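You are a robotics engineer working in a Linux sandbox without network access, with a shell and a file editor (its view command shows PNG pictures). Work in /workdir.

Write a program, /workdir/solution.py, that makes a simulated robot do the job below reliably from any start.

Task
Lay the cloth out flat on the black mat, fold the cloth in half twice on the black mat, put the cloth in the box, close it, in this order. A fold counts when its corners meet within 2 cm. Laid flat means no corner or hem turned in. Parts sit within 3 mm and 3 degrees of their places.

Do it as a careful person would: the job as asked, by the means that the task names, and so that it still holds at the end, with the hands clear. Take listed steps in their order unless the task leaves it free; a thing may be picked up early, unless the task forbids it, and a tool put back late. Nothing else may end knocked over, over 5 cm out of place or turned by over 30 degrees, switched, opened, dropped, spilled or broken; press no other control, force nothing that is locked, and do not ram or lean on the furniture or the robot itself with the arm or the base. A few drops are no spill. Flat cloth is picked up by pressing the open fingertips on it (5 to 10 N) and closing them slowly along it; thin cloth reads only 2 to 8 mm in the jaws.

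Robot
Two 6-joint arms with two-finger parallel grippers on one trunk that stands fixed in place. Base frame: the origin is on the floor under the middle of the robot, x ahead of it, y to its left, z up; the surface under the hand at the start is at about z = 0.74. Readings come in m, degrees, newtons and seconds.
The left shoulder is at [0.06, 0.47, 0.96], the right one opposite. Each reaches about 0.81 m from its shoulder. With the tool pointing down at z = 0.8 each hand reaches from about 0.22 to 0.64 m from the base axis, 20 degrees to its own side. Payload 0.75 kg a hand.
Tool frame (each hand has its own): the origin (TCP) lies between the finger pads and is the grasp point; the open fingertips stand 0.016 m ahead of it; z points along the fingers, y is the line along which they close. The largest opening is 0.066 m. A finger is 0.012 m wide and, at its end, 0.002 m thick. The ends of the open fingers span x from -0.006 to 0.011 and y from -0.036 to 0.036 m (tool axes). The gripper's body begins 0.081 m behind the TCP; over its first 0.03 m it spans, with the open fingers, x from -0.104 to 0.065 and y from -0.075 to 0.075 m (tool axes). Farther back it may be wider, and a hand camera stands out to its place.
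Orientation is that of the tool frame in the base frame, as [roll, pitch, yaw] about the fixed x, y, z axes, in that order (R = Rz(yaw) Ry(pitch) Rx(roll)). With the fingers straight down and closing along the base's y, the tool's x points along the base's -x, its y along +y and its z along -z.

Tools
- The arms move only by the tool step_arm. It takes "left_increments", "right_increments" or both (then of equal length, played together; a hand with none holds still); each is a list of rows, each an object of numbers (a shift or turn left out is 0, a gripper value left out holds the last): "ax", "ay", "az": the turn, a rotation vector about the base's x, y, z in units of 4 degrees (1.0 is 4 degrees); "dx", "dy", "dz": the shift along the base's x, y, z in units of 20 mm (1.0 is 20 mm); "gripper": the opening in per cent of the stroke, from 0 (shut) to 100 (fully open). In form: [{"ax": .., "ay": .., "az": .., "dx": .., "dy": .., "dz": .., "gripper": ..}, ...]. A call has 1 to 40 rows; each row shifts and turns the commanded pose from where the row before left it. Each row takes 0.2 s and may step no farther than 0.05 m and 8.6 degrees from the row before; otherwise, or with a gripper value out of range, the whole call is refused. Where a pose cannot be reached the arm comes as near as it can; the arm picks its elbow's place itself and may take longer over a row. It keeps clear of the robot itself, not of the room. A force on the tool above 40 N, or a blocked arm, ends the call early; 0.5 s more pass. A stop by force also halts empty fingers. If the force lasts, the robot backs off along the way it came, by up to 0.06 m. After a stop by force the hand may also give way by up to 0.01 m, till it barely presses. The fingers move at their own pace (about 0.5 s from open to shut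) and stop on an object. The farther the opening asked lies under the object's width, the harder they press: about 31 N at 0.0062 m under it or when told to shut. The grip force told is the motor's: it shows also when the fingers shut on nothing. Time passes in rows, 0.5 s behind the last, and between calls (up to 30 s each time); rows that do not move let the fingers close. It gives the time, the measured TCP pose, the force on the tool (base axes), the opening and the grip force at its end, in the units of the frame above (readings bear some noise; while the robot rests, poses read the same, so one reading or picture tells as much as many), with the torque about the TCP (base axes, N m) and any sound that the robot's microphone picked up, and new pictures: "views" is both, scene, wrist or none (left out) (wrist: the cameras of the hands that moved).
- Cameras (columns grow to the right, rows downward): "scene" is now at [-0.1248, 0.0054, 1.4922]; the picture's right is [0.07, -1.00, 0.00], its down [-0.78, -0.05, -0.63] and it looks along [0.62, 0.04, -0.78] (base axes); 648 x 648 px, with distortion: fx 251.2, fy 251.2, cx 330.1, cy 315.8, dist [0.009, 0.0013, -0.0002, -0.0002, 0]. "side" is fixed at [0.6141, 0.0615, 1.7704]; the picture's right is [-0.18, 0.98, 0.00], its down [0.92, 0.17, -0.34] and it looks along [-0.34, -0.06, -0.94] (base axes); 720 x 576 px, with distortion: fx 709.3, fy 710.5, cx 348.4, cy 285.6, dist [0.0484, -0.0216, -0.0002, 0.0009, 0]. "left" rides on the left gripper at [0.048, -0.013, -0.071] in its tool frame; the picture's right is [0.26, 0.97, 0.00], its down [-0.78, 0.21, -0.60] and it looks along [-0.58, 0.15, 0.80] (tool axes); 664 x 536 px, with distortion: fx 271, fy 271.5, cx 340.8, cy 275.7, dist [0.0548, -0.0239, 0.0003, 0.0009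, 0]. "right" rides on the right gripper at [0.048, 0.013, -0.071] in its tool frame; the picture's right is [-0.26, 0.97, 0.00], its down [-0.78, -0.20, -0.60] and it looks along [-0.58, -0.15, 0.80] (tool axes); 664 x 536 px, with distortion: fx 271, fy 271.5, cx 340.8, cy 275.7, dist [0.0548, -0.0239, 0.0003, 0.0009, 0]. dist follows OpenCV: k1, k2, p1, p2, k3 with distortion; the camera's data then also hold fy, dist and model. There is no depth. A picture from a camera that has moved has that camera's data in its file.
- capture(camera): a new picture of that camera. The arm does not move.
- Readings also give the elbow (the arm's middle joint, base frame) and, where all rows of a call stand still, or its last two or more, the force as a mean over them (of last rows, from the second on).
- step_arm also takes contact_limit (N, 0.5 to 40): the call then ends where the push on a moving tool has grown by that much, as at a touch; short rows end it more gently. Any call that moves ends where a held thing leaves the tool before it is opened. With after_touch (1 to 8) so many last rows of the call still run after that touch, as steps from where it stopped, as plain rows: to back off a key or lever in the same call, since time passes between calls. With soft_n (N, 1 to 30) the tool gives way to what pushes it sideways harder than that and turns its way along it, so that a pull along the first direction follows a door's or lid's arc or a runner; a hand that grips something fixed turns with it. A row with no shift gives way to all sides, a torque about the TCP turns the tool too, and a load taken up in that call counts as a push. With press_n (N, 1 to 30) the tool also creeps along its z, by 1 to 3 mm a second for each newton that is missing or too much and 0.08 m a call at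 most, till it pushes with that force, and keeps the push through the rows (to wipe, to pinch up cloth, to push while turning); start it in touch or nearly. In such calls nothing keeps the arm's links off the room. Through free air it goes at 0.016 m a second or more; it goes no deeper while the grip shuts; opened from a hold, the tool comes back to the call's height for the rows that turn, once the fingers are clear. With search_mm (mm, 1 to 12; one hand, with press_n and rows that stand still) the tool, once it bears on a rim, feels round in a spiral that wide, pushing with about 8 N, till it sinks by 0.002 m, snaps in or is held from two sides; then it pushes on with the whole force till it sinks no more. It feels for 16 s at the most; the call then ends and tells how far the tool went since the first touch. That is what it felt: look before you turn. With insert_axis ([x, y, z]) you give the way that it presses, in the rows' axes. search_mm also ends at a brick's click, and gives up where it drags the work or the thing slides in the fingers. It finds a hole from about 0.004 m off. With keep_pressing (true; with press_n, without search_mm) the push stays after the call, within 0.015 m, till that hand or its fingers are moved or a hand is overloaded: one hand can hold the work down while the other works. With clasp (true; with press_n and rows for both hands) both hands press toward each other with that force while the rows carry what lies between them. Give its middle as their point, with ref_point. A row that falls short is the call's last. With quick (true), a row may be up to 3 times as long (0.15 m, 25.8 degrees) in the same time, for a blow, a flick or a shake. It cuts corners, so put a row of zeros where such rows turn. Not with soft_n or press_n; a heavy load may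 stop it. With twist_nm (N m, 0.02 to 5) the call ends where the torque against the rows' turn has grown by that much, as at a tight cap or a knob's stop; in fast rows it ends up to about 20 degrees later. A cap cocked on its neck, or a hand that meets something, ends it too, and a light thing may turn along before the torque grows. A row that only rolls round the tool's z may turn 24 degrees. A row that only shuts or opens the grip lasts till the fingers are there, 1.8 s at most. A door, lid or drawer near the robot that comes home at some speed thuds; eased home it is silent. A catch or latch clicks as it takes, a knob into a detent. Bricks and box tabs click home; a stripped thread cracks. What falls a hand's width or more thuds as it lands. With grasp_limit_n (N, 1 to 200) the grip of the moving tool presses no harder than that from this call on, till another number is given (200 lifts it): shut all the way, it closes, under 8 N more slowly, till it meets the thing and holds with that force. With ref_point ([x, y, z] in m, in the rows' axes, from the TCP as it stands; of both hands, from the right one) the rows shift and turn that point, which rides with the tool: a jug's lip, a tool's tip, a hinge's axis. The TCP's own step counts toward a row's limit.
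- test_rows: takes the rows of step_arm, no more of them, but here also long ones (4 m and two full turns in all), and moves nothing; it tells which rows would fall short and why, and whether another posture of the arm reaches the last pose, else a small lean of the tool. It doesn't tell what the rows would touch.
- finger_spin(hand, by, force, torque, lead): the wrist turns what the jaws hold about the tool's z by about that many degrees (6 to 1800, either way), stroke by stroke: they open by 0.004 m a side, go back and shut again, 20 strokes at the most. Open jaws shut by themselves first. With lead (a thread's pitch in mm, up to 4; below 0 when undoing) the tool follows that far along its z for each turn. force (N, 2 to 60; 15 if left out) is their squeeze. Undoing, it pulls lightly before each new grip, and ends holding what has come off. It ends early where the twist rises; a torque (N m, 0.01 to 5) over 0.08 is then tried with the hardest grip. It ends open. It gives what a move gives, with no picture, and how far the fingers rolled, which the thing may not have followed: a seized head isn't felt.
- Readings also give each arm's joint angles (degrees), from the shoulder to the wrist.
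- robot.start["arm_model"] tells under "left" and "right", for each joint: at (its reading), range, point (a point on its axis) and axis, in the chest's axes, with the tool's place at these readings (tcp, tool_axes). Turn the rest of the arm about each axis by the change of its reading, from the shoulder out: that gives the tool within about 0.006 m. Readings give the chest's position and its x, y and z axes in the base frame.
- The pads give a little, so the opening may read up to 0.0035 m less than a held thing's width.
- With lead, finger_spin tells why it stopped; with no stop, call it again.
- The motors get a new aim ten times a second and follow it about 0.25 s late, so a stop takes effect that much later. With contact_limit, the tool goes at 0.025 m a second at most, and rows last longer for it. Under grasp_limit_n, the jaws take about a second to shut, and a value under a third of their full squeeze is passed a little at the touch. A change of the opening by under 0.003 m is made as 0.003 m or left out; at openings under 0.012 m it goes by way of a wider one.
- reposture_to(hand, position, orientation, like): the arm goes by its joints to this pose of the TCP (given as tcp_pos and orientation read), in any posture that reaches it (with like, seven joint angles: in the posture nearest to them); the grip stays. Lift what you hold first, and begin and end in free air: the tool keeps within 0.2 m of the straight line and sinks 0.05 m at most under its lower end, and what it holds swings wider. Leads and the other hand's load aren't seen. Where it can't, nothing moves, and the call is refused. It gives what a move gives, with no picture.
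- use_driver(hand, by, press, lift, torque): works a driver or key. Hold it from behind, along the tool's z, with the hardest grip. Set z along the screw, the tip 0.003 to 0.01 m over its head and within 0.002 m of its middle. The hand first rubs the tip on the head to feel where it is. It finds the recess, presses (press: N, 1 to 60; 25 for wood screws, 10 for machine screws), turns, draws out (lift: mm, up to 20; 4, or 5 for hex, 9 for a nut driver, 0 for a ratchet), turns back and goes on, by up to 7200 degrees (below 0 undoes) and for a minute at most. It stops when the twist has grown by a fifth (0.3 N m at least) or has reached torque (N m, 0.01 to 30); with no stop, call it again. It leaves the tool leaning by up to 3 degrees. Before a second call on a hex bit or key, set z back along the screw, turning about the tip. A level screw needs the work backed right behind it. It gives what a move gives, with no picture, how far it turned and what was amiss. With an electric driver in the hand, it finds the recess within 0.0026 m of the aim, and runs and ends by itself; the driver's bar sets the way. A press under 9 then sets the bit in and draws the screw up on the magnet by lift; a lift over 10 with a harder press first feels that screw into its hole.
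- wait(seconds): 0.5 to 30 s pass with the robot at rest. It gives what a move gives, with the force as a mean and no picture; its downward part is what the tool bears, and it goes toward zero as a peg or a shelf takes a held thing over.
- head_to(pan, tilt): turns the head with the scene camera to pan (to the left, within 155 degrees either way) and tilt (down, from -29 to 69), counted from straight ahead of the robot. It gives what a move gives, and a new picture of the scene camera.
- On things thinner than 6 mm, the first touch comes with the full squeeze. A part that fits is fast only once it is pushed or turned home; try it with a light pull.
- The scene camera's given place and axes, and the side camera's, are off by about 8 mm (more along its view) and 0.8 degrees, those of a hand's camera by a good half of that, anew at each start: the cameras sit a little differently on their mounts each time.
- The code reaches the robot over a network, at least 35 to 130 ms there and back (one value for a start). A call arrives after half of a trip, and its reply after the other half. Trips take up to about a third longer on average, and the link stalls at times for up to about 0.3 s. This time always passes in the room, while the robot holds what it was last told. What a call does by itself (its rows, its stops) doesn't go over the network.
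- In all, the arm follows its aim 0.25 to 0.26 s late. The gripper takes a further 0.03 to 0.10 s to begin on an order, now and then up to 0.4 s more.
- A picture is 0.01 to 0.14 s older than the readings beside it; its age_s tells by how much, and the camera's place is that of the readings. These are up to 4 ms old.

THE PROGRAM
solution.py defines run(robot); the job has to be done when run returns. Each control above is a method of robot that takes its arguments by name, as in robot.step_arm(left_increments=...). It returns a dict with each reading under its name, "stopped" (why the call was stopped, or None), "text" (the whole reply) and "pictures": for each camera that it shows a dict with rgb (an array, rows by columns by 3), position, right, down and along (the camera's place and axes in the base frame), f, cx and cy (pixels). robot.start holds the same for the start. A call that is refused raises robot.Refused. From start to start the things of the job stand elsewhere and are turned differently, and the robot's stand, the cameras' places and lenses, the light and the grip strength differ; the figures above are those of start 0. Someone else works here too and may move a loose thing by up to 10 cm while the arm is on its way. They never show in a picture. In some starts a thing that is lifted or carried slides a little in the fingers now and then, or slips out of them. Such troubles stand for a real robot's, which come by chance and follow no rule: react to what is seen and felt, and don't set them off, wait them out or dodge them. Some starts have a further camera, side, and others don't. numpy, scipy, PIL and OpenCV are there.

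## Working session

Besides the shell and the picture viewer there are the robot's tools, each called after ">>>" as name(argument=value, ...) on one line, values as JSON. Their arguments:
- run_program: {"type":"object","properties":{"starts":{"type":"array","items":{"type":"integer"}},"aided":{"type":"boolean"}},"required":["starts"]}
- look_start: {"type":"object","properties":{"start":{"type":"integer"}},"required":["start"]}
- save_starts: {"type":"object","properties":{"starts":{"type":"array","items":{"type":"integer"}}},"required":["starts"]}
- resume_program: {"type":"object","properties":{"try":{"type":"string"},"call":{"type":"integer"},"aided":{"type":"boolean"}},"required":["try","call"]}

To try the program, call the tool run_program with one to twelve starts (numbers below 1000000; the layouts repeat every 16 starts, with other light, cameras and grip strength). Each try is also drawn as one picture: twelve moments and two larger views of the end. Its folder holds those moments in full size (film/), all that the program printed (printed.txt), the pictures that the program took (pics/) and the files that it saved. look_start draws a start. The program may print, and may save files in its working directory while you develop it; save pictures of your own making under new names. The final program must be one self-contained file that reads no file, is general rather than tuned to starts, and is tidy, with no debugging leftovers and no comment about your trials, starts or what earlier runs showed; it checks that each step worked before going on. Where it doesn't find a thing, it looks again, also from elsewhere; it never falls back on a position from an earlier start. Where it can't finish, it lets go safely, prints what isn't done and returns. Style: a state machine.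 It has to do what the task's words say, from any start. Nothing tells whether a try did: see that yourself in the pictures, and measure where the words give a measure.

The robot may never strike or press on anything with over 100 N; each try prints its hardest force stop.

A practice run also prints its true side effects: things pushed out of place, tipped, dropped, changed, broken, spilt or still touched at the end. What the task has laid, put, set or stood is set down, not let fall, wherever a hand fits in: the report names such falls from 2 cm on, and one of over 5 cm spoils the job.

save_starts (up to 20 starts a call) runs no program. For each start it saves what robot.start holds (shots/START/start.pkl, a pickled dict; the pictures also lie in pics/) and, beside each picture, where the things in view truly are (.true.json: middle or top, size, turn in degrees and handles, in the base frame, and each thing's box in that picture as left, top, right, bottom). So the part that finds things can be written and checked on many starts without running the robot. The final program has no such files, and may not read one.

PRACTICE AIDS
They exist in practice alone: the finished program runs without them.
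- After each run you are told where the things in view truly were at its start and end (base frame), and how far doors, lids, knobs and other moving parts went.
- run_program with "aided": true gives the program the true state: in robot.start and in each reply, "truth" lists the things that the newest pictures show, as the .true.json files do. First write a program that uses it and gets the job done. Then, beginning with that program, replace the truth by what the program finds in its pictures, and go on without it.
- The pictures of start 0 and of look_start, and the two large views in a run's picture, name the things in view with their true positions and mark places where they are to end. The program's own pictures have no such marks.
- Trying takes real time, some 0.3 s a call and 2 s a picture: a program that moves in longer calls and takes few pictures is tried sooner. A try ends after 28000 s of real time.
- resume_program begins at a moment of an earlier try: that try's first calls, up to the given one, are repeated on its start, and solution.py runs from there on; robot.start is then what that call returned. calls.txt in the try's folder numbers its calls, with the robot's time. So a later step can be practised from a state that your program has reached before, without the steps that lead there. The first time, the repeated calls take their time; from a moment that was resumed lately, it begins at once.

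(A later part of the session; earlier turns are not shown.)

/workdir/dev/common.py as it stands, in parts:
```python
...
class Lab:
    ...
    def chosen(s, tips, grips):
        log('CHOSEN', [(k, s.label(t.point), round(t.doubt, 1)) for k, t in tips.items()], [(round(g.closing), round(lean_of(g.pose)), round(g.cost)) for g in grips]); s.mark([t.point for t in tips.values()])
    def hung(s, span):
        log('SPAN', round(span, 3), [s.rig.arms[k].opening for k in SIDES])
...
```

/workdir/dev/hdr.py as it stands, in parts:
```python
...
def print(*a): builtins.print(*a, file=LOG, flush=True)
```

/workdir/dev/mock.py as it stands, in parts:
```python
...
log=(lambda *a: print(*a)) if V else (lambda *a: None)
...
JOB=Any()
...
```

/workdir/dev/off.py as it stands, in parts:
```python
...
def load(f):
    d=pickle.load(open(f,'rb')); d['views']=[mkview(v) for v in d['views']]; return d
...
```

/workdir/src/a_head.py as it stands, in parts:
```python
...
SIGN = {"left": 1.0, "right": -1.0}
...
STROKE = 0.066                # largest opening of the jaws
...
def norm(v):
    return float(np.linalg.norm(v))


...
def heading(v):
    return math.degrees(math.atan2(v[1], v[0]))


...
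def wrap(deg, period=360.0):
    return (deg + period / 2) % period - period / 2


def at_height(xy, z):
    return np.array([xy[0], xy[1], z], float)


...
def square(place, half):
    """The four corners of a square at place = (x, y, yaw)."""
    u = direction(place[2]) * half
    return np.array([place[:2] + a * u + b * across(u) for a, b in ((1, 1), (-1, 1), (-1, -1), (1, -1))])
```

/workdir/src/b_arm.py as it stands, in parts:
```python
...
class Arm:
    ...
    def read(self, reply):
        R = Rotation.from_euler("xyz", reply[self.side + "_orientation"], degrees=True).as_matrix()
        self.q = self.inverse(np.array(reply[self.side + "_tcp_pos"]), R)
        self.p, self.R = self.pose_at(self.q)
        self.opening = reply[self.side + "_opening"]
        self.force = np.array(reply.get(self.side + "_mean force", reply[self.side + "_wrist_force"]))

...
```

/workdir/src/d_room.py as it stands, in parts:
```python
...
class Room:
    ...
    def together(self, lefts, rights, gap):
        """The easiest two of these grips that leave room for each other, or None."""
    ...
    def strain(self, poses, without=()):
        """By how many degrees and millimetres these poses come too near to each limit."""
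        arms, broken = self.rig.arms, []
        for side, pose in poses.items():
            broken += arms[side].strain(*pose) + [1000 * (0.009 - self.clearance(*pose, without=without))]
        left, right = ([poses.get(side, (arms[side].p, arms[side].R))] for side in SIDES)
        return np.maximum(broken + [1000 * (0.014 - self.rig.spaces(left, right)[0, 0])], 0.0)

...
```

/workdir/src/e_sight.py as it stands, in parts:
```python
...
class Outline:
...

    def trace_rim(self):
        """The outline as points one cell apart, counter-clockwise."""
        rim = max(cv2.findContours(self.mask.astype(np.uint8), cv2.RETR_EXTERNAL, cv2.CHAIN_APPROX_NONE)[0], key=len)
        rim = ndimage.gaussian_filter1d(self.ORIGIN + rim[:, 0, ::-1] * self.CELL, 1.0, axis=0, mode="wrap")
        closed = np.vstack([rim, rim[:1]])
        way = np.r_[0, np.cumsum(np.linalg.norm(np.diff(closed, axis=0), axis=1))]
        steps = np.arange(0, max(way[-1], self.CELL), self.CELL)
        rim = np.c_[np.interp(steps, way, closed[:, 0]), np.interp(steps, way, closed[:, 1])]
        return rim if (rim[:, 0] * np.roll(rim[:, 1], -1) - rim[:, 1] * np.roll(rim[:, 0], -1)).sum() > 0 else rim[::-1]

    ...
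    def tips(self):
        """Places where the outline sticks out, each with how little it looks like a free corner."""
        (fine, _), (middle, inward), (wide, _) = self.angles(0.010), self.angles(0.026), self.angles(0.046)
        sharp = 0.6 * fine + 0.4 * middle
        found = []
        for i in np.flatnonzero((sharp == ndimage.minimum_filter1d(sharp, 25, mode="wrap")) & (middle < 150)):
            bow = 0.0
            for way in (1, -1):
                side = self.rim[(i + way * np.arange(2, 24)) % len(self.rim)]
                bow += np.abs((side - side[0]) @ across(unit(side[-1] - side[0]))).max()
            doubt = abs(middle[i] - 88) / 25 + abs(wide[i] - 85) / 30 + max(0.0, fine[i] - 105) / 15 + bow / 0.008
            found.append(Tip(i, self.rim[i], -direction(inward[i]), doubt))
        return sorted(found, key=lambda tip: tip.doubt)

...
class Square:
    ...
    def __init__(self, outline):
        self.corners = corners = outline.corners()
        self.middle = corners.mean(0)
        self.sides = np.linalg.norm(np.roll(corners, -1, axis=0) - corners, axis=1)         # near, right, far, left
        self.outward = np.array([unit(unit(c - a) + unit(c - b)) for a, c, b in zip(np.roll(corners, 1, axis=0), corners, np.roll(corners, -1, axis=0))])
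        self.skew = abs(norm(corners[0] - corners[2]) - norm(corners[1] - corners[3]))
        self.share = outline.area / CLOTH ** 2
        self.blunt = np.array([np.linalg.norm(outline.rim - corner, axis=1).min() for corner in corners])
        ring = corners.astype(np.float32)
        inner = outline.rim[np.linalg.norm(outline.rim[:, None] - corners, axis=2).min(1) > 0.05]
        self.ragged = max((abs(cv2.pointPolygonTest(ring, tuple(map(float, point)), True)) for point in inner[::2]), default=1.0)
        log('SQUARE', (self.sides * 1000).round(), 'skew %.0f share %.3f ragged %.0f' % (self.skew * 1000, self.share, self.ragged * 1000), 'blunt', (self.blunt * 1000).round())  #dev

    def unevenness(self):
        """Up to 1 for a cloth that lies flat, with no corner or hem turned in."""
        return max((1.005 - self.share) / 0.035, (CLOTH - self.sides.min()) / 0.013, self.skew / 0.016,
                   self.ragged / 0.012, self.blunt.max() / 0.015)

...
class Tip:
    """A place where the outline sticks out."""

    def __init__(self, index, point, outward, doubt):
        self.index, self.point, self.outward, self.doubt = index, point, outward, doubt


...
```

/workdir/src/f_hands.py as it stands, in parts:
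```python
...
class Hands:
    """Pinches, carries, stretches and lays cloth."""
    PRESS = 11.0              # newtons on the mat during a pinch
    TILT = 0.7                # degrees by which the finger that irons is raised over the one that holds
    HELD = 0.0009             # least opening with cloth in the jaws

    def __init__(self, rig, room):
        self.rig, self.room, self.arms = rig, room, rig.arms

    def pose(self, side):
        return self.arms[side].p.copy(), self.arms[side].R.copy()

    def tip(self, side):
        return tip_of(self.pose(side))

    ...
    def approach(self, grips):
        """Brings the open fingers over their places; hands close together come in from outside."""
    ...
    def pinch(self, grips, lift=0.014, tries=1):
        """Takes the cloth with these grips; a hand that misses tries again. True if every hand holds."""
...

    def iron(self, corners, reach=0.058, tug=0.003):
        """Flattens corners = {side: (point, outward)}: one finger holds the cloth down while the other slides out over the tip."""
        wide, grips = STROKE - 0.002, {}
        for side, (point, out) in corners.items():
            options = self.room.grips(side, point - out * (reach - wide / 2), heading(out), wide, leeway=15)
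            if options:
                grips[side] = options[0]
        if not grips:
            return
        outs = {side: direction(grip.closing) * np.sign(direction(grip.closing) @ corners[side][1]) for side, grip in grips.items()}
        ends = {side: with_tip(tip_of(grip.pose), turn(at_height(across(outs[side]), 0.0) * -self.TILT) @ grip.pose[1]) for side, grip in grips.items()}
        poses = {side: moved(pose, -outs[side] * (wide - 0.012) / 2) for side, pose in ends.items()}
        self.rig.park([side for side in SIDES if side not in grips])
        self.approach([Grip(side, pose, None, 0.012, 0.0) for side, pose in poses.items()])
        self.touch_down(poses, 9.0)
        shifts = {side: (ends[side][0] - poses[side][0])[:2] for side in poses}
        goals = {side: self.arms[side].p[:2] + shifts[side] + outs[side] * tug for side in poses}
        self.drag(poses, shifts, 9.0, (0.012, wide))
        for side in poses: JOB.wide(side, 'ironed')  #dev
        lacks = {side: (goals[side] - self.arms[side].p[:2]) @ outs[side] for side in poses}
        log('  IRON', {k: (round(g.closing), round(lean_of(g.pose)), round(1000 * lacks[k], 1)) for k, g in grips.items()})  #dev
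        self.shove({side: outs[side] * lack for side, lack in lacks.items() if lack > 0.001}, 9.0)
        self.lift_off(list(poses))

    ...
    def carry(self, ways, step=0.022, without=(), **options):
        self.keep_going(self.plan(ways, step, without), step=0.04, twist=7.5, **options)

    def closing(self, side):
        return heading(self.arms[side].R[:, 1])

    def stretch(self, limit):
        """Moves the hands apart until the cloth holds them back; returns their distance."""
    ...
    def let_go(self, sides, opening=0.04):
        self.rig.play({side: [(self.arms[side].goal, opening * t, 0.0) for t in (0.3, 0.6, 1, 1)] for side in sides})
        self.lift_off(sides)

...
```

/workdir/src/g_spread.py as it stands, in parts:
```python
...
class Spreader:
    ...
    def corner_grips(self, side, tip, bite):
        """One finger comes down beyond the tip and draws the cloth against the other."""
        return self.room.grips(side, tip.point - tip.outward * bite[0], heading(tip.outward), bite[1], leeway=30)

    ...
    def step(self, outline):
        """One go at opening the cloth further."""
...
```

```bash
cd /workdir; cat dev/full.py dev/common.py dev/base.py; cat dev/mk.sh dev/mkm.sh dev/final.sh; cat dev/e49.py; cat dev/e48.py
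```

```text
import traceback
def run(robot):
    global JOB
    job = Job(robot); JOB = Lab(job.rig, job.room); JOB.limit = 640
    try: job.run()
    except SystemExit: log('TIME')
    except Exception: log(traceback.format_exc())
    log('END t=%.0f' % job.rig.reply['time'], job.visits); JOB.truth('end')

def save_state(rig, room, tag='state', extra=None):
    arms = {}
    for s, a in rig.arms.items():
        d = dict(a.__dict__); d['lens'] = {k: v for k, v in a.lens.items() if k != 'rgb'}; arms[s] = d
    pickle.dump(dict(arms=arms, scene=rig.scene_error, places=room.places, extra=extra, t=rig.reply['time']), open(tag + '.pkl', 'wb'))
    log('SAVED', tag, 'time', rig.reply['time'])

def load_state(robot):
    import base64
    global WHICH
    WHICH = min(STATES, key=lambda k: abs(STATES[k][0] - robot.start['time'])); log('STATE', WHICH, robot.start['time'])
    st = pickle.loads(base64.b64decode(STATES[WHICH][1]))
    rig = Rig.__new__(Rig); rig.robot = robot; rig.arms = {}; rig.scene_error = st['scene']; rig.stopped = ''
    for s, d in st['arms'].items():
        a = Arm.__new__(Arm); a.__dict__.update(d); rig.arms[s] = a
    rig.take(robot.wait(seconds=0.5))
    for a in rig.arms.values(): a.rebase()
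    room = Room(rig); room.places = st['places']
    return rig, room, st['extra']

def topview(view, centre, half=0.06, px=400, z=0.742):
    g = np.stack(np.meshgrid(np.linspace(half, -half, px), np.linspace(half, -half, px), indexing='ij'), -1).reshape(-1, 2) + np.asarray(centre)[:2]
    v, seen = sample(view, view.rgb, np.c_[g, np.full(len(g), z)])
    return (v * seen[:, None]).reshape(px, px, 3)[..., ::-1].astype(np.uint8).copy()

SHOTS = []
def shot(im, text=''):
    im = im.copy(); cv2.putText(im, text, (4, 18), 0, 0.6, (0, 0, 255), 2); SHOTS.append(im); cv2.imwrite('shot%02d.png' % len(SHOTS), im)
def mosaic(views,c,half=0.21,px=420,z=0.743):
    g=np.stack(np.meshgrid(np.linspace(half,-half,px),np.linspace(half,-half,px),indexing='ij'),-1).reshape(-1,2)+c
    P=np.c_[g,np.full(len(g),z)]; best=np.full(len(g),1e9); out=np.zeros((len(g),3))
    for v in views:
        im=balanced(v); val,seen=sample(v,im,P); gain=2.9/np.median(im[yellowness(v)>0.3][:,0]) if (yellowness(v)>0.3).sum()>50 else 1
        cost=np.linalg.norm(P[:,:2]-v.C[:2],axis=1)+(5 if v.name=='scene' else 0); cost[~seen]=1e9
        k=cost<best; out[k]=val[k]*gain; best[k]=cost[k]
    return np.clip(out*72,0,255).reshape(px,px,3)[...,::-1].astype(np.uint8).copy(), lambda p:(int((half-(p[1]-c[1]))/(2*half)*px),int((half-(p[0]-c[0]))/(2*half)*px))

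class Lab:
    def __init__(s, rig, room):
        s.rig, s.room = rig, room; s.n = 0; s.t = None; s.oc = np.zeros((4, 3)); s.text = ''
        s.aided = 'truth' in rig.robot.start
    def get(s, name):
        if not s.aided: return None
        for cam in ('side', 'scene'):
            try: t = thing(s.rig.robot.capture(camera=cam), name)
            except s.rig.robot.Refused: continue
            if t: return t
    def truth(s, text=''):
        t = s.t = s.get('cloth')
        if not t: return
        s.oc = oc = np.array(t['own_corners'])
        log('TRUTH', text, 't=%.0f' % s.rig.reply['time'], 'open', t['lies_open'], 'top', t['top_z'], 'sides', [round(1000 * norm(oc[i] - oc[i - 1])) for i in range(4)], 'max', round(1000 * max(norm(a - b) for a in oc for b in oc)), t['own_corners'])
        return oc
    def dump(s, views, tag='snap', **more):
        s.n += 1
        pickle.dump(dict(views=[{k: v for k, v in w.__dict__.items() if k not in ('relative', 'yellow')} for w in views], truth=s.t, places=s.room.places, text=s.text, **more), open('%s%02d.pkl' % (tag, s.n), 'wb'))
    def record(s, o):
        s.truth('look %d %s' % (s.n + 1, s.text)); s.dump(o.views)
        lo, hi = o.points.min(0), o.points.max(0)
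        im, s.px = mosaic(o.views, (lo + hi) / 2, max(0.14, (hi - lo).max() / 2 + 0.03), 480)
        if s.t:
            for i, p in enumerate(s.oc): cv2.circle(im, s.px(p), 2, (0, 0, 255), -1); cv2.putText(im, str(i), (s.px(p)[0] + 4 + 9 * (i % 2), s.px(p)[1] + 12 * (i // 2)), 0, 0.45, (255, 255, 255), 1)
        shot(im, '%d %s %.2f' % (s.n, s.text, s.t['lies_open'] if s.t else -1)); s.last = len(SHOTS)
    def mark(s, points, colour=(0, 255, 0)):
        im = SHOTS[s.last - 1]
        for p in points: cv2.circle(im, s.px(p), 9, colour, 2)
        cv2.imwrite('shot%02d.png' % s.last, im)
    def label(s, p):
        d = np.linalg.norm(s.oc[:, :2] - p, axis=1); return 'c%d/%dmm' % (d.argmin(), 1000 * d.min())
    def chosen(s, tips, grips):
        log('CHOSEN', [(k, s.label(t.point), round(t.doubt, 1)) for k, t in tips.items()], [(round(g.closing), round(lean_of(g.pose)), round(g.cost)) for g in grips]); s.mark([t.point for t in tips.values()])
    def hung(s, span):
        log('SPAN', round(span, 3), [s.rig.arms[k].opening for k in SIDES])
    def side_shot(s, text):
        shot(s.rig.look('scene').rgb[130:430, 190:490, ::-1].repeat(2, 0).repeat(2, 1), text)
    def close_up(s, side, text):
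        a = s.rig.arms[side]; v = s.rig.look(side); u = v.project(tip_of((a.p, a.R)))[0].astype(int)
        shot(cv2.resize(v.rgb[u[1] - 150:u[1] + 150, u[0] - 150:u[0] + 150, ::-1], None, fx=1.6, fy=1.6), text)

def _tips(s, text, routes):
    s.truth(text + ' ' + str({k: tip_of(s.rig.arms[k].pose_at(s.rig.arms[k].q)).round(4).tolist() for k in routes}))
    for k in routes: s.close_up(k, text)
Lab.tips = _tips
def _wide(s, side, text):
    v = s.rig.look(side); shot(v.rgb[100:400, 190:490, ::-1][::-1, ::-1].repeat(2, 0).repeat(2, 1), text)
def _box_shot(s, views):
    s.text = 'box'; s.truth('box'); s.dump(views); shot(mosaic(views, s.room.places['box'][:2], 0.16, 480, 0.75)[0], 'box')
def _enter(s, job, state):
    s.text = state; log('== %s %d t=%.0f' % (state, job.visits[state], s.rig.reply['time']))
    if state in ('fold_once', 'fold_twice', 'stow', 'return_box') or state == 'spread' and job.visits[state] == 1:
        save_state(s.rig, s.room, '%s%d' % (state, job.visits[state]), dict(home=job.home, held=job.spreader.held))
    if s.rig.reply['time'] > s.limit and state == 'spread': raise SystemExit
Lab.wide, Lab.box_shot, Lab.enter, Lab.limit = _wide, _box_shot, _enter, 1e9
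def corner_report(o, sq, text):
    if not JOB.t: return
    rows = []
    for k in range(4):
        i = int(np.linalg.norm(JOB.oc[:, :2] - sq.corners[k], axis=1).argmin()); d = sq.corners[k] - JOB.oc[i, :2]
        rows.append('k%d=c%d in%.0f lat%.0f z%.0f b%.0f' % (k, i, 1000 * d @ sq.outward[k], 1000 * d @ across(sq.outward[k]), 1000 * (JOB.oc[i, 2] - TABLE), 1000 * sq.blunt[k]))
    log('CORNERS', text, ' | '.join(rows))
    ims = [mosaic(o.views, p - u * 0.025, 0.05, 240)[0] for p, u in zip(sq.corners, sq.outward)]
    shot(np.vstack([np.hstack([ims[3], ims[2]]), np.hstack([ims[0], ims[1]])]), text)
def setup(robot, resume=False):
    global JOB, rig, room, L, E, H, S, M, F, EXTRA
    if resume: rig, room, EXTRA = load_state(robot)
    else: rig = Rig(robot); room = Room(rig)
    JOB = L = Lab(rig, room)
    E = Eyes(rig, room); H = Hands(rig, room); S = Spreader(rig, room, E, H); M = Mover(rig, room, E); F = Folder(rig, room, H)

def clear():
    for _ in range(5):
        if square(room.places['lid'], BOX_HALF)[:, 1].max() < -0.30: break
        M.move_lid('right', [np.array([0.36, -0.47, 90.0 * k]) for k in range(4)]); rig.park(); E.watch(rig.look('scene'))
    for _ in range(4):
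        if square(room.places['box'], BOX_HALF)[:, 1].min() > 0.225: break
        M.slide_box(np.array([0.41, 0.39])); rig.park(); E.watch(rig.look('scene'))
    log('CLEARED', room.places, L.get('box lid'), L.get('cloth box'))

import traceback
def guard(f, *a):
    try: return f(*a)
    except Trouble as e:
        log('TROUBLE', f.__name__, e); H.let_go(SIDES)

def look(text):
    L.text = text; o = E.cloth(); sq = Square(o); return o, sq

def spread4(text):
    oc = L.oc; k = np.argsort(oc[:, 2]); m = oc[:, :2].mean(0)
    log('RESULT', text, 'max %.0f' % (1000 * max(norm(a - b) for a in oc for b in oc)), ' '.join('c%d(%.0f,%.0f,%.0f)' % (i, *(1000 * (oc[i, :2] - m)), 1000 * (oc[i, 2] - TABLE)) for i in range(4)), 'top', L.t and L.t['top_z'], 'open', L.t and L.t['lies_open'])
#!/bin/bash
cd /workdir; cat src/[a-y]_*.py dev/devhdr.py dev/common.py "$@" > solution.py; python3 -m py_compile solution.py && echo built
#!/bin/bash
# mkm.sh "RUN:TAG RUN:TAG" files...
cd /workdir; list=$1; shift
python3 - <<P
import base64,pickle,re
S={}
for it in "$list".split():
    run,tag=it.split(':'); b=open('runs/%s/%s.pkl'%(run,tag),'rb').read(); t=pickle.loads(b)['t']; S[it]=(t,base64.b64encode(b).decode())
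    print(it,[l.split()[0] for l in open('runs/%s/calls.txt'%run) if re.search(r'\b%s\b'%re.escape('%.1f'%t),l[:60])])
open('dev/_state.py','w').write('STATES=%r\n'%S)
P
dev/mk.sh dev/_state.py "$@"
#!/bin/bash
# builds the self-contained program
cd /workdir; python3 - <<'P'
import glob, re
text = ''.join(open(f).read() for f in sorted(glob.glob('src/[a-z]_*.py')))
text = '\n'.join(l for l in text.split('\n') if not l.rstrip().endswith('#dev'))
text = re.sub(r'\n{4,}', '\n\n\n', text)
open('solution.py', 'w').write(text)
assert 'JOB' not in text and ' log(' not in text
P
python3 -m py_compile solution.py && wc -l solution.py
def run(robot):
    setup(robot, True)
    o, sq = look('flat'); corner_report(o, sq, 'start')
    for ks in ((0, 2), (3, 1)): guard(H.iron, {s: (sq.corners[k], sq.outward[k]) for s, k in zip(SIDES, ks)})
    o, sq = look('ironed'); corner_report(o, sq, 'ironed'); save_state(rig, room, 'ironed')
    guard(F.once, sq); o, sq = look('strip'); save_state(rig, room, 'strip')
    guard(F.twice, o, sq); o, sq = look('packet'); spread4('packet'); save_state(rig, room, 'packet')
    guard(H.iron, {'left': (sq.corners[0], sq.outward[0])}, 0.055, 0.0); L.truth('ironed'); spread4('ironed')
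def iron(sq, ks, force=3.0, start=0.065):
    """ks: left corner, right corner of one diagonal"""
    ks = dict(zip(SIDES, ks)); out = {s: sq.outward[k] for s, k in ks.items()}
    ends = {s: room.grips(s, sq.corners[k] + out[s] * 0.006, heading(out[s]), 0.0, leeway=30)[0] for s, k in ks.items()}
    poses = {s: moved(g.pose, -out[s] * (start + 0.006)) for s, g in ends.items()}
    log('IRON', ks, [(round(g.closing), round(lean_of(g.pose))) for g in ends.values()])
    H.approach([Grip(s, p, None, 0.0, 0) for s, p in poses.items()])
    for s in SIDES:
        H.touch_down({OTHER[s]: poses[OTHER[s]]}, 10.0)
        if H.tip(s)[2] < TABLE + 0.01: rig.go({s: raised(H.pose(s), 0.012)})
        H.touch_down({s: poses[s]}, force)
        H.drag({s: poses[s]}, {s: out[s] * (start + 0.006)}, force); L.wide(s, 'ironed'); L.truth('ironed ' + s)
        rig.follow({s: [raised(H.pose(s), 0.035), raised(poses[s], 0.035)]})
    H.lift_off(SIDES)

def flip(sq, ks, way):
    tips = {s: Tip(0, OUTLINE.rim[np.linalg.norm(OUTLINE.rim - sq.corners[k], axis=1).argmin()], sq.outward[k], 0) for s, k in zip(SIDES, ks)}
    grips = room.together(*[S.corner_grips(s, tips[s], S.SHALLOW) for s in SIDES], 0.04)
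    H.approach(grips)
    if not H.pinch(grips, lift=0.02, tries=2): H.let_go(SIDES); return
    for s in SIDES: L.wide(s, 'held')
    final = {s: -direction(SIGN[s] * (90 - 45 * way)) for s in SIDES}
    first = {s: H.closing(s) for s in SIDES}; twist = {s: wrap(heading(final[s]) - heading(tips[s].outward)) for s in SIDES}
    span = H.span() - 0.02
    start, end = (0.23, 0.585) if way > 0 else (0.66, 0.285)
    H.carry({s: [(at_height(H.tip(s), 0.84), first[s]), ((0.36, SIGN[s] * span / 2, 1.08), first[s] + twist[s] / 2)] for s in SIDES})
    span = H.stretch(0.40); log('SPAN', span); span -= 0.010; L.truth('hang')
    course = ((start, 1.075, 0.5), (start + way * 0.01, 1.045, 0.5), (start + way * 0.10, 1.005, 0.6), (end - way * 0.11, 0.83, 1), (end - way * 0.04, 0.775, 1), (end, 0.752, 1))
    H.carry({s: [((x, -0.005 + SIGN[s] * span / 2, z), first[s] + twist[s] * t) for x, z, t in course] for s in SIDES})
    L.truth('laid')
    for s in SIDES: L.wide(s, 'laid')
    H.let_go(SIDES)

def run(robot):
    global OUTLINE
    setup(robot, True)
    OUTLINE, sq = look('flat'); corner_report(OUTLINE, sq, 'start')
    guard(flip, sq, (0, 1), 1); o, sq = look('flipped'); corner_report(o, sq, 'flipped')
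    save_state(rig, room, 'flipped')
    for ks in ((0, 2), (3, 1)): guard(iron, sq, ks)
    o, sq = look('ironed'); corner_report(o, sq, 'ironed')
    save_state(rig, room, 'ironed')
```

```bash
cd /workdir; cp -r src old/src_v8; python3 - <<'P'
import re
def sub(f, a, b, n=1):
    s = open(f).read(); assert s.count(a) >= 1, (f, a); open(f, 'w').write(s.replace(a, b, n))
sub('src/d_room.py', '1000 * (0.014 - self.rig.spaces', '1000 * (0.028 - self.rig.spaces')
sub('src/f_hands.py', 'TILT = 0.7 ', 'TILT = 2.0 ')
sub('src/f_hands.py', '''    def iron(self, corners, reach=0.058, tug=0.003):
        """Flattens corners = {side: (point, outward)}: one finger holds the cloth down while the other slides out over the tip."""
        wide, grips = STROKE - 0.002, {}
        for side, (point, out) in corners.items():
            options = self.room.grips(side, point - out * (reach - wide / 2), heading(out), wide, leeway=15)
''', '''    def iron(self, corners, tug=0.002):
        """Flattens corners = {side: (point, outward)}: one finger holds the cloth down there while the other slides out over the tip."""
        wide, grips = STROKE - 0.002, {}
        for side, (point, out) in corners.items():
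            options = self.room.grips(side, point + out * wide / 2, heading(out), wide, leeway=15)
''')
sub('src/f_hands.py', "        for side in poses: JOB.wide(side, 'ironed')  #dev\n", "")
# spreader: iron and turn over
s = open('src/g_spread.py').read()
s += '''
    def smooth(self, square, corners):
        """Irons these corners of the cloth that lies open, two on a diagonal at a time."""
        for diagonal in ((0, 2), (3, 1)):
            self.hands.iron({side: (square.corners[k] - square.outward[k] * np.clip(2 * square.blunt[k] + 0.018, 0.058, 0.09), square.outward[k])
                             for side, k in zip(SIDES, diagonal) if k in corners})

    def turn_over(self, outline, square):
        """Lays the open cloth on its other face, so that a tip that was tucked under it comes to lie on top."""
        hands = self.hands
        way, corners = min((1.0, (0, 1)), (-1.0, (3, 2)), key=lambda choice: square.blunt[list(choice[1])].max() - 0.002 * choice[0])
        tips = {side: Tip(outline.nearest(square.corners[k]), square.outward[k], 0.0) for side, k in zip(SIDES, corners)}
        grips = self.room.together(*[self.corner_grips(side, tips[side], self.SHALLOW) for side in SIDES], 0.04)
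        if not grips:
            return self.step(outline)
        JOB.chosen(tips, grips); log('  FLIP', way)  #dev
        hands.approach(grips)
        if not hands.pinch(grips, lift=0.02, tries=2):
            return hands.let_go(SIDES)
        first, span = {side: hands.closing(side) for side in SIDES}, hands.span() - 0.02
        twist = {side: wrap(SIGN[side] * (90.0 - 45.0 * way) + 180.0 - heading(tips[side].outward)) for side in SIDES}
        hands.carry({side: [(at_height(hands.tip(side), 0.84), first[side]),
                            ((0.42 - 0.06 * way, self.LANE + SIGN[side] * span / 2, 1.08), first[side] + twist[side] / 2)] for side in SIDES})
        span = min(hands.stretch(0.40) - 0.010, 0.38)
        JOB.hung(span)  #dev
        end = 0.585 if way > 0 else self.NEAR
        way_down = ((0.355, 1.075, 0.5), (0.345, 1.045, 0.5), (0.255, 1.005, 0.6), (0.11, 0.83, 1.0), (0.04, 0.775, 1.0), (0.0, 0.752, 1.0))
        hands.carry({side: [((end - way * back, self.LANE + SIGN[side] * span / 2, z), first[side] + twist[side] * share)
                            for back, z, share in way_down] for side in SIDES})
        self.held = [hands.tip(side)[:2] for side in SIDES]
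        hands.let_go(SIDES)
'''
open('src/g_spread.py', 'w').write(s)
sub('src/e_sight.py', "found.append(Tip(i, self.rim[i],", "found.append(Tip(self.rim[i],")
sub('src/e_sight.py', '''    def __init__(self, index, point, outward, doubt):
        self.index, self.point, self.outward, self.doubt = index, point, outward, doubt''', '''    def __init__(self, point, outward, doubt):
        self.point, self.outward, self.doubt = point, outward, doubt''')
sub('src/e_sight.py', '''    def trace_rim(self):''', '''    def nearest(self, point):
        return self.rim[np.linalg.norm(self.rim - point, axis=1).argmin()]

    def trace_rim(self):''')
sub('src/e_sight.py', "np.array([np.linalg.norm(outline.rim - corner, axis=1).min() for corner in corners])", "np.array([norm(outline.nearest(corner) - corner) for corner in corners])")
sub('src/e_sight.py', '''    def unevenness(self):''', '''    def lies_open(self):
        """Whether no more is amiss than the tips of the corners."""
        return self.share > 0.925 and self.sides.min() > 0.292 and self.ragged < 0.016 and self.blunt.max() < 0.038

    def unevenness(self):''')
P
python3 dev/brief.py 074 | head -150; cat dev/mock.py | head -80
```

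```text
===== 074_start32
sp 0.21 | 0.48 | 0.48 | 0.48 | 0.93(2.2) | 1.0(1.0)
fold_once t=346 p2.3,2.3 hang:[32,303,8,301] laid:[18,309,10,305]
check_strip t=383 look:[16,309,10,305] STRIP 3
fold_twice t=391 LAYERS 2 1 0.004 HEMS 0.0027 p2.3 hang:35 laid:41
check_packet t=470 look:41 PACKET 21
check_packet t=496 look:40 PACKET 18
stow t=504 p3.0 taken:42 over:[34,248,221,8] in:109
check_stowed t=552 box:110 CONTENTS 0.023859 0.0
check_closed t=674 CLOSED? [ 0.7129 -0.7108 89.8808] -0.3165041517897908 
===== 074_start34
sp 0.27 | 0.46 | 0.9 | 0.98(1.2) | 0.97(2.0) | 0.98(1.0)
fold_once t=359 p2.1,2.3 hang:[25,302,17,300] laid:[27,309,19,296]
check_strip t=398 look:[27,308,20,296] STRIP 15
fold_twice t=406 LAYERS 2 0 0.004 LAYERS 0 1 0.009000000000000001 HEMS 0.0021 p2.1 hang:42 laid:60
check_packet t=496 look:59 PACKET 1
stow t=507 p3.9 taken:62 over:[6,231,213,19] in:[7,114,125,18]
check_stowed t=557 box:[15,124,128,16] CONTENTS 0.020763 0.0
close t=618 SEARCHED [ 0.0523 -0.1599 -0.0873]  touch: [-0.0002, 0.0001,
check_closed t=661 CLOSED? [ 0.2784 -1.4367 -0.0951] -0.7906149769545792 
===== 074_start35
sp 0.22 | 0.7 | 0.73 | 0.76 | 0.98(2.2) | 0.95(2.2) | 0.98(2.4) | 0.95(2.5) | 1.0(2.0) | 0.99(1.2) | 0.98(1.6) | TIME 0.99
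===== 074_start36
sp 0.18 | 0.19 | 0.2 | 0.55 | 0.83 | 0.94(1.9) | 0.99(1.1) | 0.98(0.9)
fold_once t=390 p2.3,2.3 hang:[14,296,16,299] laid:[19,300,14,301]
check_strip t=425 look:[19,300,14,300] STRIP 7
fold_twice t=433 LAYERS 2 1 0.004 HEMS 0.0023 p2.3 hang:25 laid:32
check_packet t=509 look:31 PACKET 13
stow t=520 p4.3 taken:34 over:[110,152,241,15] in:[104,103,206,19]
check_stowed t=570 box:[124,100,212,17] CONTENTS 0.023265 0.00333 p2.0
check_stowed t=610 box:[120,146,89,27] CONTENTS 0.0 0.0
check_packet t=619 look:[120,146,89,27] PACKET 82
sp 0.25 | TIME 0.71
===== 074_start37
sp 0.25 | 0.44 | 0.86 | 0.86 | 0.93 | 0.99(1.1) | 0.99(1.1) | 1.0(0.6)
fold_once t=519 p2.2,1.9 hang:[27,300,16,310] laid:[11,311,11,306]
check_strip t=554 look:[10,311,12,306] STRIP 1
fold_twice t=562 LAYERS 2 1 0.004 HEMS 0.0058 p6.9 hang:48 laid:23
check_packet t=642 look:23 PACKET 0
stow t=650 p3.5 taken:44 over:44 in:44
check_stowed t=700 box:31 CONTENTS 0.018999000000000002 0.0
check_closed t=810 CLOSED? [ 0.4438 -0.039  -0.2143] -0.9395109598239453 
===== 074_start38
sp 0.19 | 0.52 | 0.74 | 0.99(1.1) | 0.96(0.9)
fold_once t=323 p2.2,2.2 hang:[305,8,300,25] laid:[308,31,296,10]
check_strip t=354 look:[307,31,295,10] STRIP 0
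fold_twice t=362 LAYERS 2 1 0.004 HEMS 0.0061 p1.4 hang:30 laid:24
check_packet t=441 look:25 PACKET 16
stow t=449 p2.5 taken:32 over:33 in:33
check_stowed t=500 box:30 CONTENTS 0.02358 0.0
check_closed t=598 CLOSED? [ 0.3912  0.6983 -0.0647] -0.948556195822621 
===== 074_start39
sp 0.22 | 0.33
check_stowed t=171 box:[245,169,267,272] CONTENTS 0.036342 0.009009 p1.9
check_stowed t=216 box:112 CONTENTS 0.0 0.0
check_packet t=226 look:112 PACKET inf
sp 0.19 | 0.63 | 0.93(2.2) | 0.98(1.8) | 0.98(2.0) | 0.97(1.0)
fold_once t=502 p1.9,2.2 hang:[7,303,40,302] laid:[10,307,28,309]
check_strip t=534 look:[10,307,28,309] STRIP 23
sp 0.51 | 0.52 | TIME 0.54
===== 074_start41
sp 0.2 TROUBLE spread an arm fell short of its way | 0.26 | 0.48 | 0.95(1.4) | 0.98(0.8)
fold_once t=320 p2.3,2.0 hang:[309,31,298,7] laid:[316,11,308,9]
check_strip t=357 look:[315,10,308,8] STRIP 14
fold_twice t=365 LAYERS 2 1 0.004 HEMS 0.0023 p24.4 p2.9 hang:34 laid:47
check_packet t=470 look:46 PACKET 4
stow t=478 p2.6 taken:52 over:[15,2,229,219] in:[15,2,185,183]
check_stowed t=535 box:[14,14,188,198] CONTENTS 0.026325 0.002682 p2.0
check_stowed t=575 box:[65,108,99,101] CONTENTS 0.0 0.0
check_packet t=584 look:[65,108,99,101] PACKET 243
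sp 0.25 | TIME 0.44
===== 074_start42
sp 0.19 | 0.48 | 0.52 | 0.4 | 0.41 | 0.41 | 0.65 | 0.98(1.5) | 0.96(1.6) | 0.98(1.5) | 0.98(1.1)
fold_once t=613 p2.0,2.2 hang:[295,14,301,26] laid:[296,17,303,26]
check_strip t=644 look:[296,17,302,26] STRIP 8
fold_twice t=652 LAYERS 2 1 0.004 HEMS 0.002 p24.9 p25.3 p25.3
check_packet t=738 look:[257,21,256,26] PACKET inf
sp TIME 0.44
===== 074_start43
sp 0.23 | 0.6 | 0.77 | 0.97(1.1) | 0.98(1.0) | 0.99(1.3) | 0.94(1.6) | 0.99(1.3) | 0.97(1.1) | 0.99(1.3) | 0.99(1.3) | 0.97(1.3) | TIME 0.93
===== 074_start45
sp 0.21 | 0.63 | 0.55 | 0.8 | 0.99(1.2) | 0.96(1.5) | 0.99(1.1) | 0.98(1.3) | 0.99(1.1) | 0.95(1.8) | 1.0(0.9)
fold_once t=605 p2.6,2.6 hang:[21,306,22,302] laid:[20,308,9,301]
check_strip t=645 look:[20,308,9,301] STRIP 4
fold_twice t=654 LAYERS 2 1 0.004 HEMS 0.0026 p2.2 hang:60 laid:46
check_packet t=731 look:45 PACKET 81
sp TIME 0.26
===== 074_start46
sp 0.28 | 0.24 | 0.43 | 0.39 | 0.43 | 0.45 | 0.48 | 0.46 | 0.95(1.4) | 0.93 | 0.98(1.4) | TIME 0.99
"""Kinematic smoke test of the state machine on the saved layouts."""
import sys,json,traceback
exec(open('/workdir/dev/off.py').read())
V=len(sys.argv)>2
log=(lambda *a: print(*a)) if V else (lambda *a: None)
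def trace_call(*a): pass
def corner_report(*a): pass
class Any:
    def __getattr__(s,n): return lambda *a,**k: None
    def enter(s,job,state): SEQ.append(state); W.state=state; log('==',state)
JOB=Any()
class Fake:
    class Refused(Exception): pass
    def __init__(s,n):
        s.start=pickle.load(open('/workdir/shots/%d/start.pkl'%n,'rb')); s.arms={k:Arm(k,s.start) for k in SIDES}
        s.cmd={k:a.forward(a.aim) for k,a in s.arms.items()}; s.open={k:0.066 for k in SIDES}; s.t=0; s.grip={}; s.held={}
        t=json.load(open(sorted(glob.glob('/workdir/shots/%d/pics/*scene.true.json'%n))[0])); t=t if isinstance(t,list) else t['things']
        s.places={k:np.r_[x['centre'][:2],x['yaw']] for x in t for k,nm in(('lid','box lid'),('box','cloth box')) if x['name']==nm}
        s.foot=TABLE; s.stage=0; s.pose={}
    def step_arm(s,**kw):
        r={'stopped':None,'text':''}
        for k in SIDES:
            rows=kw.get(k+'_increments',[]); assert len(rows)<=40; s.t+=0.1*len(rows)+0.3; a=s.arms[k]; g=None
            p,R=s.cmd[k]
            for row in rows:
                d=np.array([row.get(x,0) for x in('dx','dy','dz')])*0.02; w=np.array([row.get(x,0) for x in('ax','ay','az')])*4
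                assert norm(d)<=0.05 and norm(w)<=8.6
                p,R=p+d,turn(w)@R; g=row.get('gripper',g)
            s.cmd[k]=p,R; q=a.inverse(p,R); q=q+a.sag(q)-(a.BAND+a.LOADED*np.abs(a.sag(q)))*JOBJ.rig.arms[k].slack
            if a.margin(p,R)<-1.5 and rows: print('   margin',k,W.state,a.margin(p,R))
            p,R=a.forward(q); tip=tip_of((p,R)); floor=TABLE+0.002
            if tip[2]<floor: p=p+UP*(floor-tip[2])
            if g is not None:
                g=g*STROKE/100
                if abs(g-0.026)<1e-6 and norm(tip[:2]-s.places['lid'][:2])<0.012: s.held[k]=('lid',s.places['lid'].copy(),p,R,s.foot)
                elif g>0.02: s.held.pop(k,None); s.open[k]=g
                elif k not in s.held:
                    l,b=s.places['lid'],s.places['box']; s.open[k]=g
                    if norm(tip[:2]-l[:2])<0.012 and tip[2]<s.foot+0.04: s.held[k]=('lid',l.copy(),p,R,s.foot); s.open[k]=0.0175
                    elif abs(norm(tip[:2]-b[:2])-0.1055)<0.008 and 0.77<tip[2]<0.80: s.held[k]=('box',b.copy(),p,R,0); s.open[k]=0.0028
                    elif tip[2]<0.75 and g==0: s.held[k]=None; s.open[k]=0.003
            if s.held.get(k):
                kind,pl,p0,R0,f=s.held[k]; Z=R@R0.T; c=p+Z@(at_height(pl,p0[2])-p0); s.places[kind]=np.r_[c[:2],pl[2]+heading(Z[:,0])]
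                if kind=='lid': s.foot=f+p[2]-p0[2]
            r[k+'_tcp_pos']=p; r[k+'_orientation']=Rotation.from_matrix(R).as_euler('xyz',degrees=True); r[k+'_opening']=s.open[k]; r[k+'_wrist_force']=[0,0,0]
        r['time']=s.t; return r
def rect(c,h,yaw):
    o=Outline.__new__(Outline); cells=np.indices(o.SHAPE).reshape(2,-1).T; d=(o.ORIGIN+cells*o.CELL-c)@rot_z(yaw)[:2,:2]
    o.mask=(np.abs(d)<h).all(1).reshape(o.SHAPE); o.area=o.mask.sum()*o.CELL**2; o.points=o.ORIGIN+np.argwhere(o.mask)*o.CELL; o.middle=o.points.mean(0); o.rim=o.trace_rim(); return o
class FakeEyes(Eyes):
    def survey(s): s.room.places={k:v.copy() for k,v in W.places.items()}
    def glance(s): s.rig.park(opening=0.0); s.survey()
    def find(s,kind,side,foot=TABLE):
        s.rig.park([OTHER[side]]); n=0
        for d,r in ((0.33,40.0),(0.30,-30.0)):
            v=s.viewpoint(side,at_height(W.places[kind],foot+0.02),d,r)
            if v: s.rig.swing({side:v}); n+=1
        if n<2: print('   views',kind,side,n)
        s.excess[kind]=0.0 if kind=='box' or SEQ.count('check_closed')!=1 else 0.005; s.room.places[kind]=W.places[kind].copy(); return W.places[kind].copy()
    def lid_on_box(s): s.glance(); return W.foot>0.77
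    def contents(s):
        b=W.places['box']; n=sum(s.viewpoint('left',at_height(b,TABLE+0.03),0.42,r) is not None for r in (40,-40))
        if n<2: print('   contents views',n)
        return b[:2]+np.mgrid[-0.05:0.05:0.003,-0.05:0.05:0.003].reshape(2,-1).T, 0.001*(SEQ.count('check_stowed')==1)
    def cloth(s):
        s.glance(); y=rnd.normal(0,3)
        if W.state=='spread': return rect([0.42,0],[0.1,0.13],20) if SEQ.count('spread')<2 else rect([0.42,0],[0.1575,0.1575],y)
        if W.state=='check_strip': return rect([0.365,-0.02],[0.079,0.1575],y)
        return rect([0.365,-0.02],[0.079,0.079+0.007*(SEQ.count('check_packet')==1)],y)
for n in eval(sys.argv[1]):
    W=Fake(n); SEQ=[]; rnd=np.random.default_rng(n); home=W.places['box'].copy(); JOBJ=job=Job(W)
    job.eyes=job.mover.eyes=job.spreader.eyes=FakeEyes(job.rig,job.room)
    print('start',n)
    try: job.run()
    except Exception: traceback.print_exc()
    print('   t=%.0f'%W.t,'box off %.0f'%(1000*norm(W.places['box'][:2]-home[:2])),{k:v for k,v in job.visits.items() if v>1})
```

```bash
cd /workdir; cat src/g_box.py | sed -n 1,75p; cat dev/off.py; python3 - <<'P'
import json,glob
for n in range(16):
    t=json.load(open(sorted(glob.glob('/workdir/shots/%d/pics/*scene.true.json'%n))[0])); t=t if isinstance(t,list) else t['things']
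    print(n,[(x['name'],[round(v,2) for v in x['centre'][:2]],round(x['yaw'])) for x in t if x['name'] in('cloth box',)])
P
```

```text
# ---------------------------------------------------------------- box and lid

def taken_along(pose, place, goal, rise=0.0):
    """The pose of a hand once it has taken a thing from one place (x, y, yaw) to another."""
    Z = rot_z(goal[2] - place[2])
    return at_height(goal, rise) + Z @ (pose[0] - at_height(place, 0.0)), Z @ pose[1]


class Mover:
    """Slides the box by a wall and carries the lid by its handle."""
    HANDLE = (0.013, 0.022)       # openings of the jaws on the lid's handle
    WALL = (0.0012, 0.009)        # and on the wall of the box

    def __init__(self, rig, room, eyes):
        self.rig, self.room, self.eyes = rig, room, eyes

    def jaws(self, side, opening):
        self.rig.play({side: [(self.rig.arms[side].goal, opening, 0.0)] * 4}, contact=True)

    def holds(self, side, openings):
        return openings[0] < self.rig.arms[side].opening < openings[1]

    def plan(self, grips, place, goals, rise=0.0, fits=lambda way: True):
        """The easiest grip, and the goal, with which the thing can be taken all the way."""
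        options = [(grip.cost + abs(goal[2] - place[2]) / 12 + 500 * norm(goal[:2] - goals[0][:2]), grip, goal) for grip in grips for goal in goals]
        for _, grip, goal in sorted(options, key=lambda option: option[0]):
            arm = self.rig.arms[grip.side]
            places = [place + (goal - place) * t for t in np.linspace(0, 1, 13)]
            way = [taken_along(grip.pose, place, there, rise) for there in places]
            joints = np.array([arm.joints_for(*pose) for pose in way])
            if min(arm.margin(*pose) for pose in way) > 1.5 and np.abs(np.diff(joints, axis=0)).max() < 90.0 and fits(places):
                return grip, goal
        raise Trouble("no grip takes it all the way")

    def grasp(self, grip, openings):
        """Shuts the jaws on what lies under the grip; False, with the hand clear again, if it is not there."""
        rig, side = self.rig, grip.side
        rig.swing(self.room.above({side: grip.pose}), grip.opening, rest=0)
        rig.go({side: raised(grip.pose, 0.035)})
        if rig.settle({side: grip.pose}, step=0.008, tries=2) and norm(rig.arms[side].p - grip.pose[0]) < 0.006:
            self.jaws(side, max(0.0, openings[0] - 0.005))
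            log('  GRASP', side, rig.arms[side].opening, (rig.arms[side].p - grip.pose[0]) * 1000)  #dev
            if self.holds(side, openings):
                return True
        self.release(side, grip.opening)
        return False

    def release(self, side, opening):
        self.jaws(side, opening)
        pose = self.rig.arms[side].p, self.rig.arms[side].R
        self.rig.follow({side: [raised(pose, 0.03), self.room.above({side: pose})[side]]}, step=0.02, rest=0)

    def slide_box(self, spot, short=0.0):
        """One go at sliding the box to this spot, or up to `short` nearer to the arm; returns where it was grasped, or None."""
        box = self.eyes.find("box", "left")
        grips = []
        for outward in (direction(box[2] + 90.0 * k) for k in range(4)):
            for grip in self.room.grips("left", box[:2] + outward * (BOX_HALF - 0.0025), heading(outward), 0.035,
                                        height=TABLE + BOX_HEIGHT - 0.02, without=("box",)):
                along = outward @ unit(spot - box[:2])
                grip.cost += 100 * (1.0 - abs(along)) + 15 * (along < 0)
                grips.append(grip)
        nearer = unit(self.rig.arms["left"].shoulder[:2] - spot) * short
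        grip, goal = self.plan(grips, box, [np.r_[spot + nearer * t, box[2]] for t in (0.0, 1.0)])
        if not self.grasp(grip, self.WALL):
            return None
        end = taken_along(grip.pose, box, goal)
        self.rig.follow({"left": [raised(grip.pose, 0.003), raised(end, 0.003), end]}, step=0.015, contact=True)
        self.release("left", 0.03)
        self.room.places["box"] = goal
        return box

    def take_lid(self, side, goals, foot=TABLE, rise=0.0):
        """Grasps the handle; returns the lid's place, the grip and the goal it suits, or None."""
import sys,glob,os,pickle,io,builtins
src=''.join(open(f).read() for f in sorted(glob.glob('/workdir/src/[a-y]_*.py')))
exec(src)
np.set_printoptions(precision=4, suppress=True, linewidth=170)
log=print
def mkview(d):
    v=View.__new__(View); v.__dict__.update(d); return v
def load(f):
    d=pickle.load(open(f,'rb')); d['views']=[mkview(v) for v in d['views']]; return d
def thing(r, n):
    t = [t for t in r.get('truth', []) if t['name'] == n]
    return t[0] if t else None
def state(f):
    st=pickle.load(open(f,'rb')); rig=Rig.__new__(Rig); rig.arms={}; rig.scene_error=st['scene']; rig.stopped=None
    for s,d in st['arms'].items():
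        a=Arm.__new__(Arm); a.__dict__.update(d); rig.arms[s]=a
    room=Room(rig); room.places=st['places']; return rig,room
_c=open('/workdir/dev/common.py').read()
exec(_c[_c.index('def topview'):_c.index('SHOTS = []')]); exec(_c[_c.index('def mosaic'):_c.index('class Lab')])
def grid(ims,cols,out='/workdir/view/m.png'):
    ims=list(ims)
    while len(ims)%cols: ims.append(np.zeros_like(ims[0]))
    cv2.imwrite(out,np.vstack([np.hstack(ims[i:i+cols]) for i in range(0,len(ims),cols)]))
0 [('cloth box', [0.42, 0.29], -4)]
1 [('cloth box', [0.47, 0.34], 126)]
2 [('cloth box', [0.41, 0.28], -42)]
3 [('cloth box', [0.42, 0.31], -88)]
4 [('cloth box', [0.46, 0.39], -78)]
5 [('cloth box', [0.51, 0.26], 47)]
6 [('cloth box', [0.4, 0.28], 45)]
7 [('cloth box', [0.45, 0.23], 157)]
8 [('cloth box', [0.47, 0.38], -169)]
9 [('cloth box', [0.54, 0.23], -21)]
10 [('cloth box', [0.57, 0.25], 179)]
11 [('cloth box', [0.38, 0.29], 126)]
12 [('cloth box', [0.46, 0.26], 119)]
13 [('cloth box', [0.52, 0.27], -167)]
14 [('cloth box', [0.55, 0.22], -100)]
15 [('cloth box', [0.53, 0.29], -71)]
```

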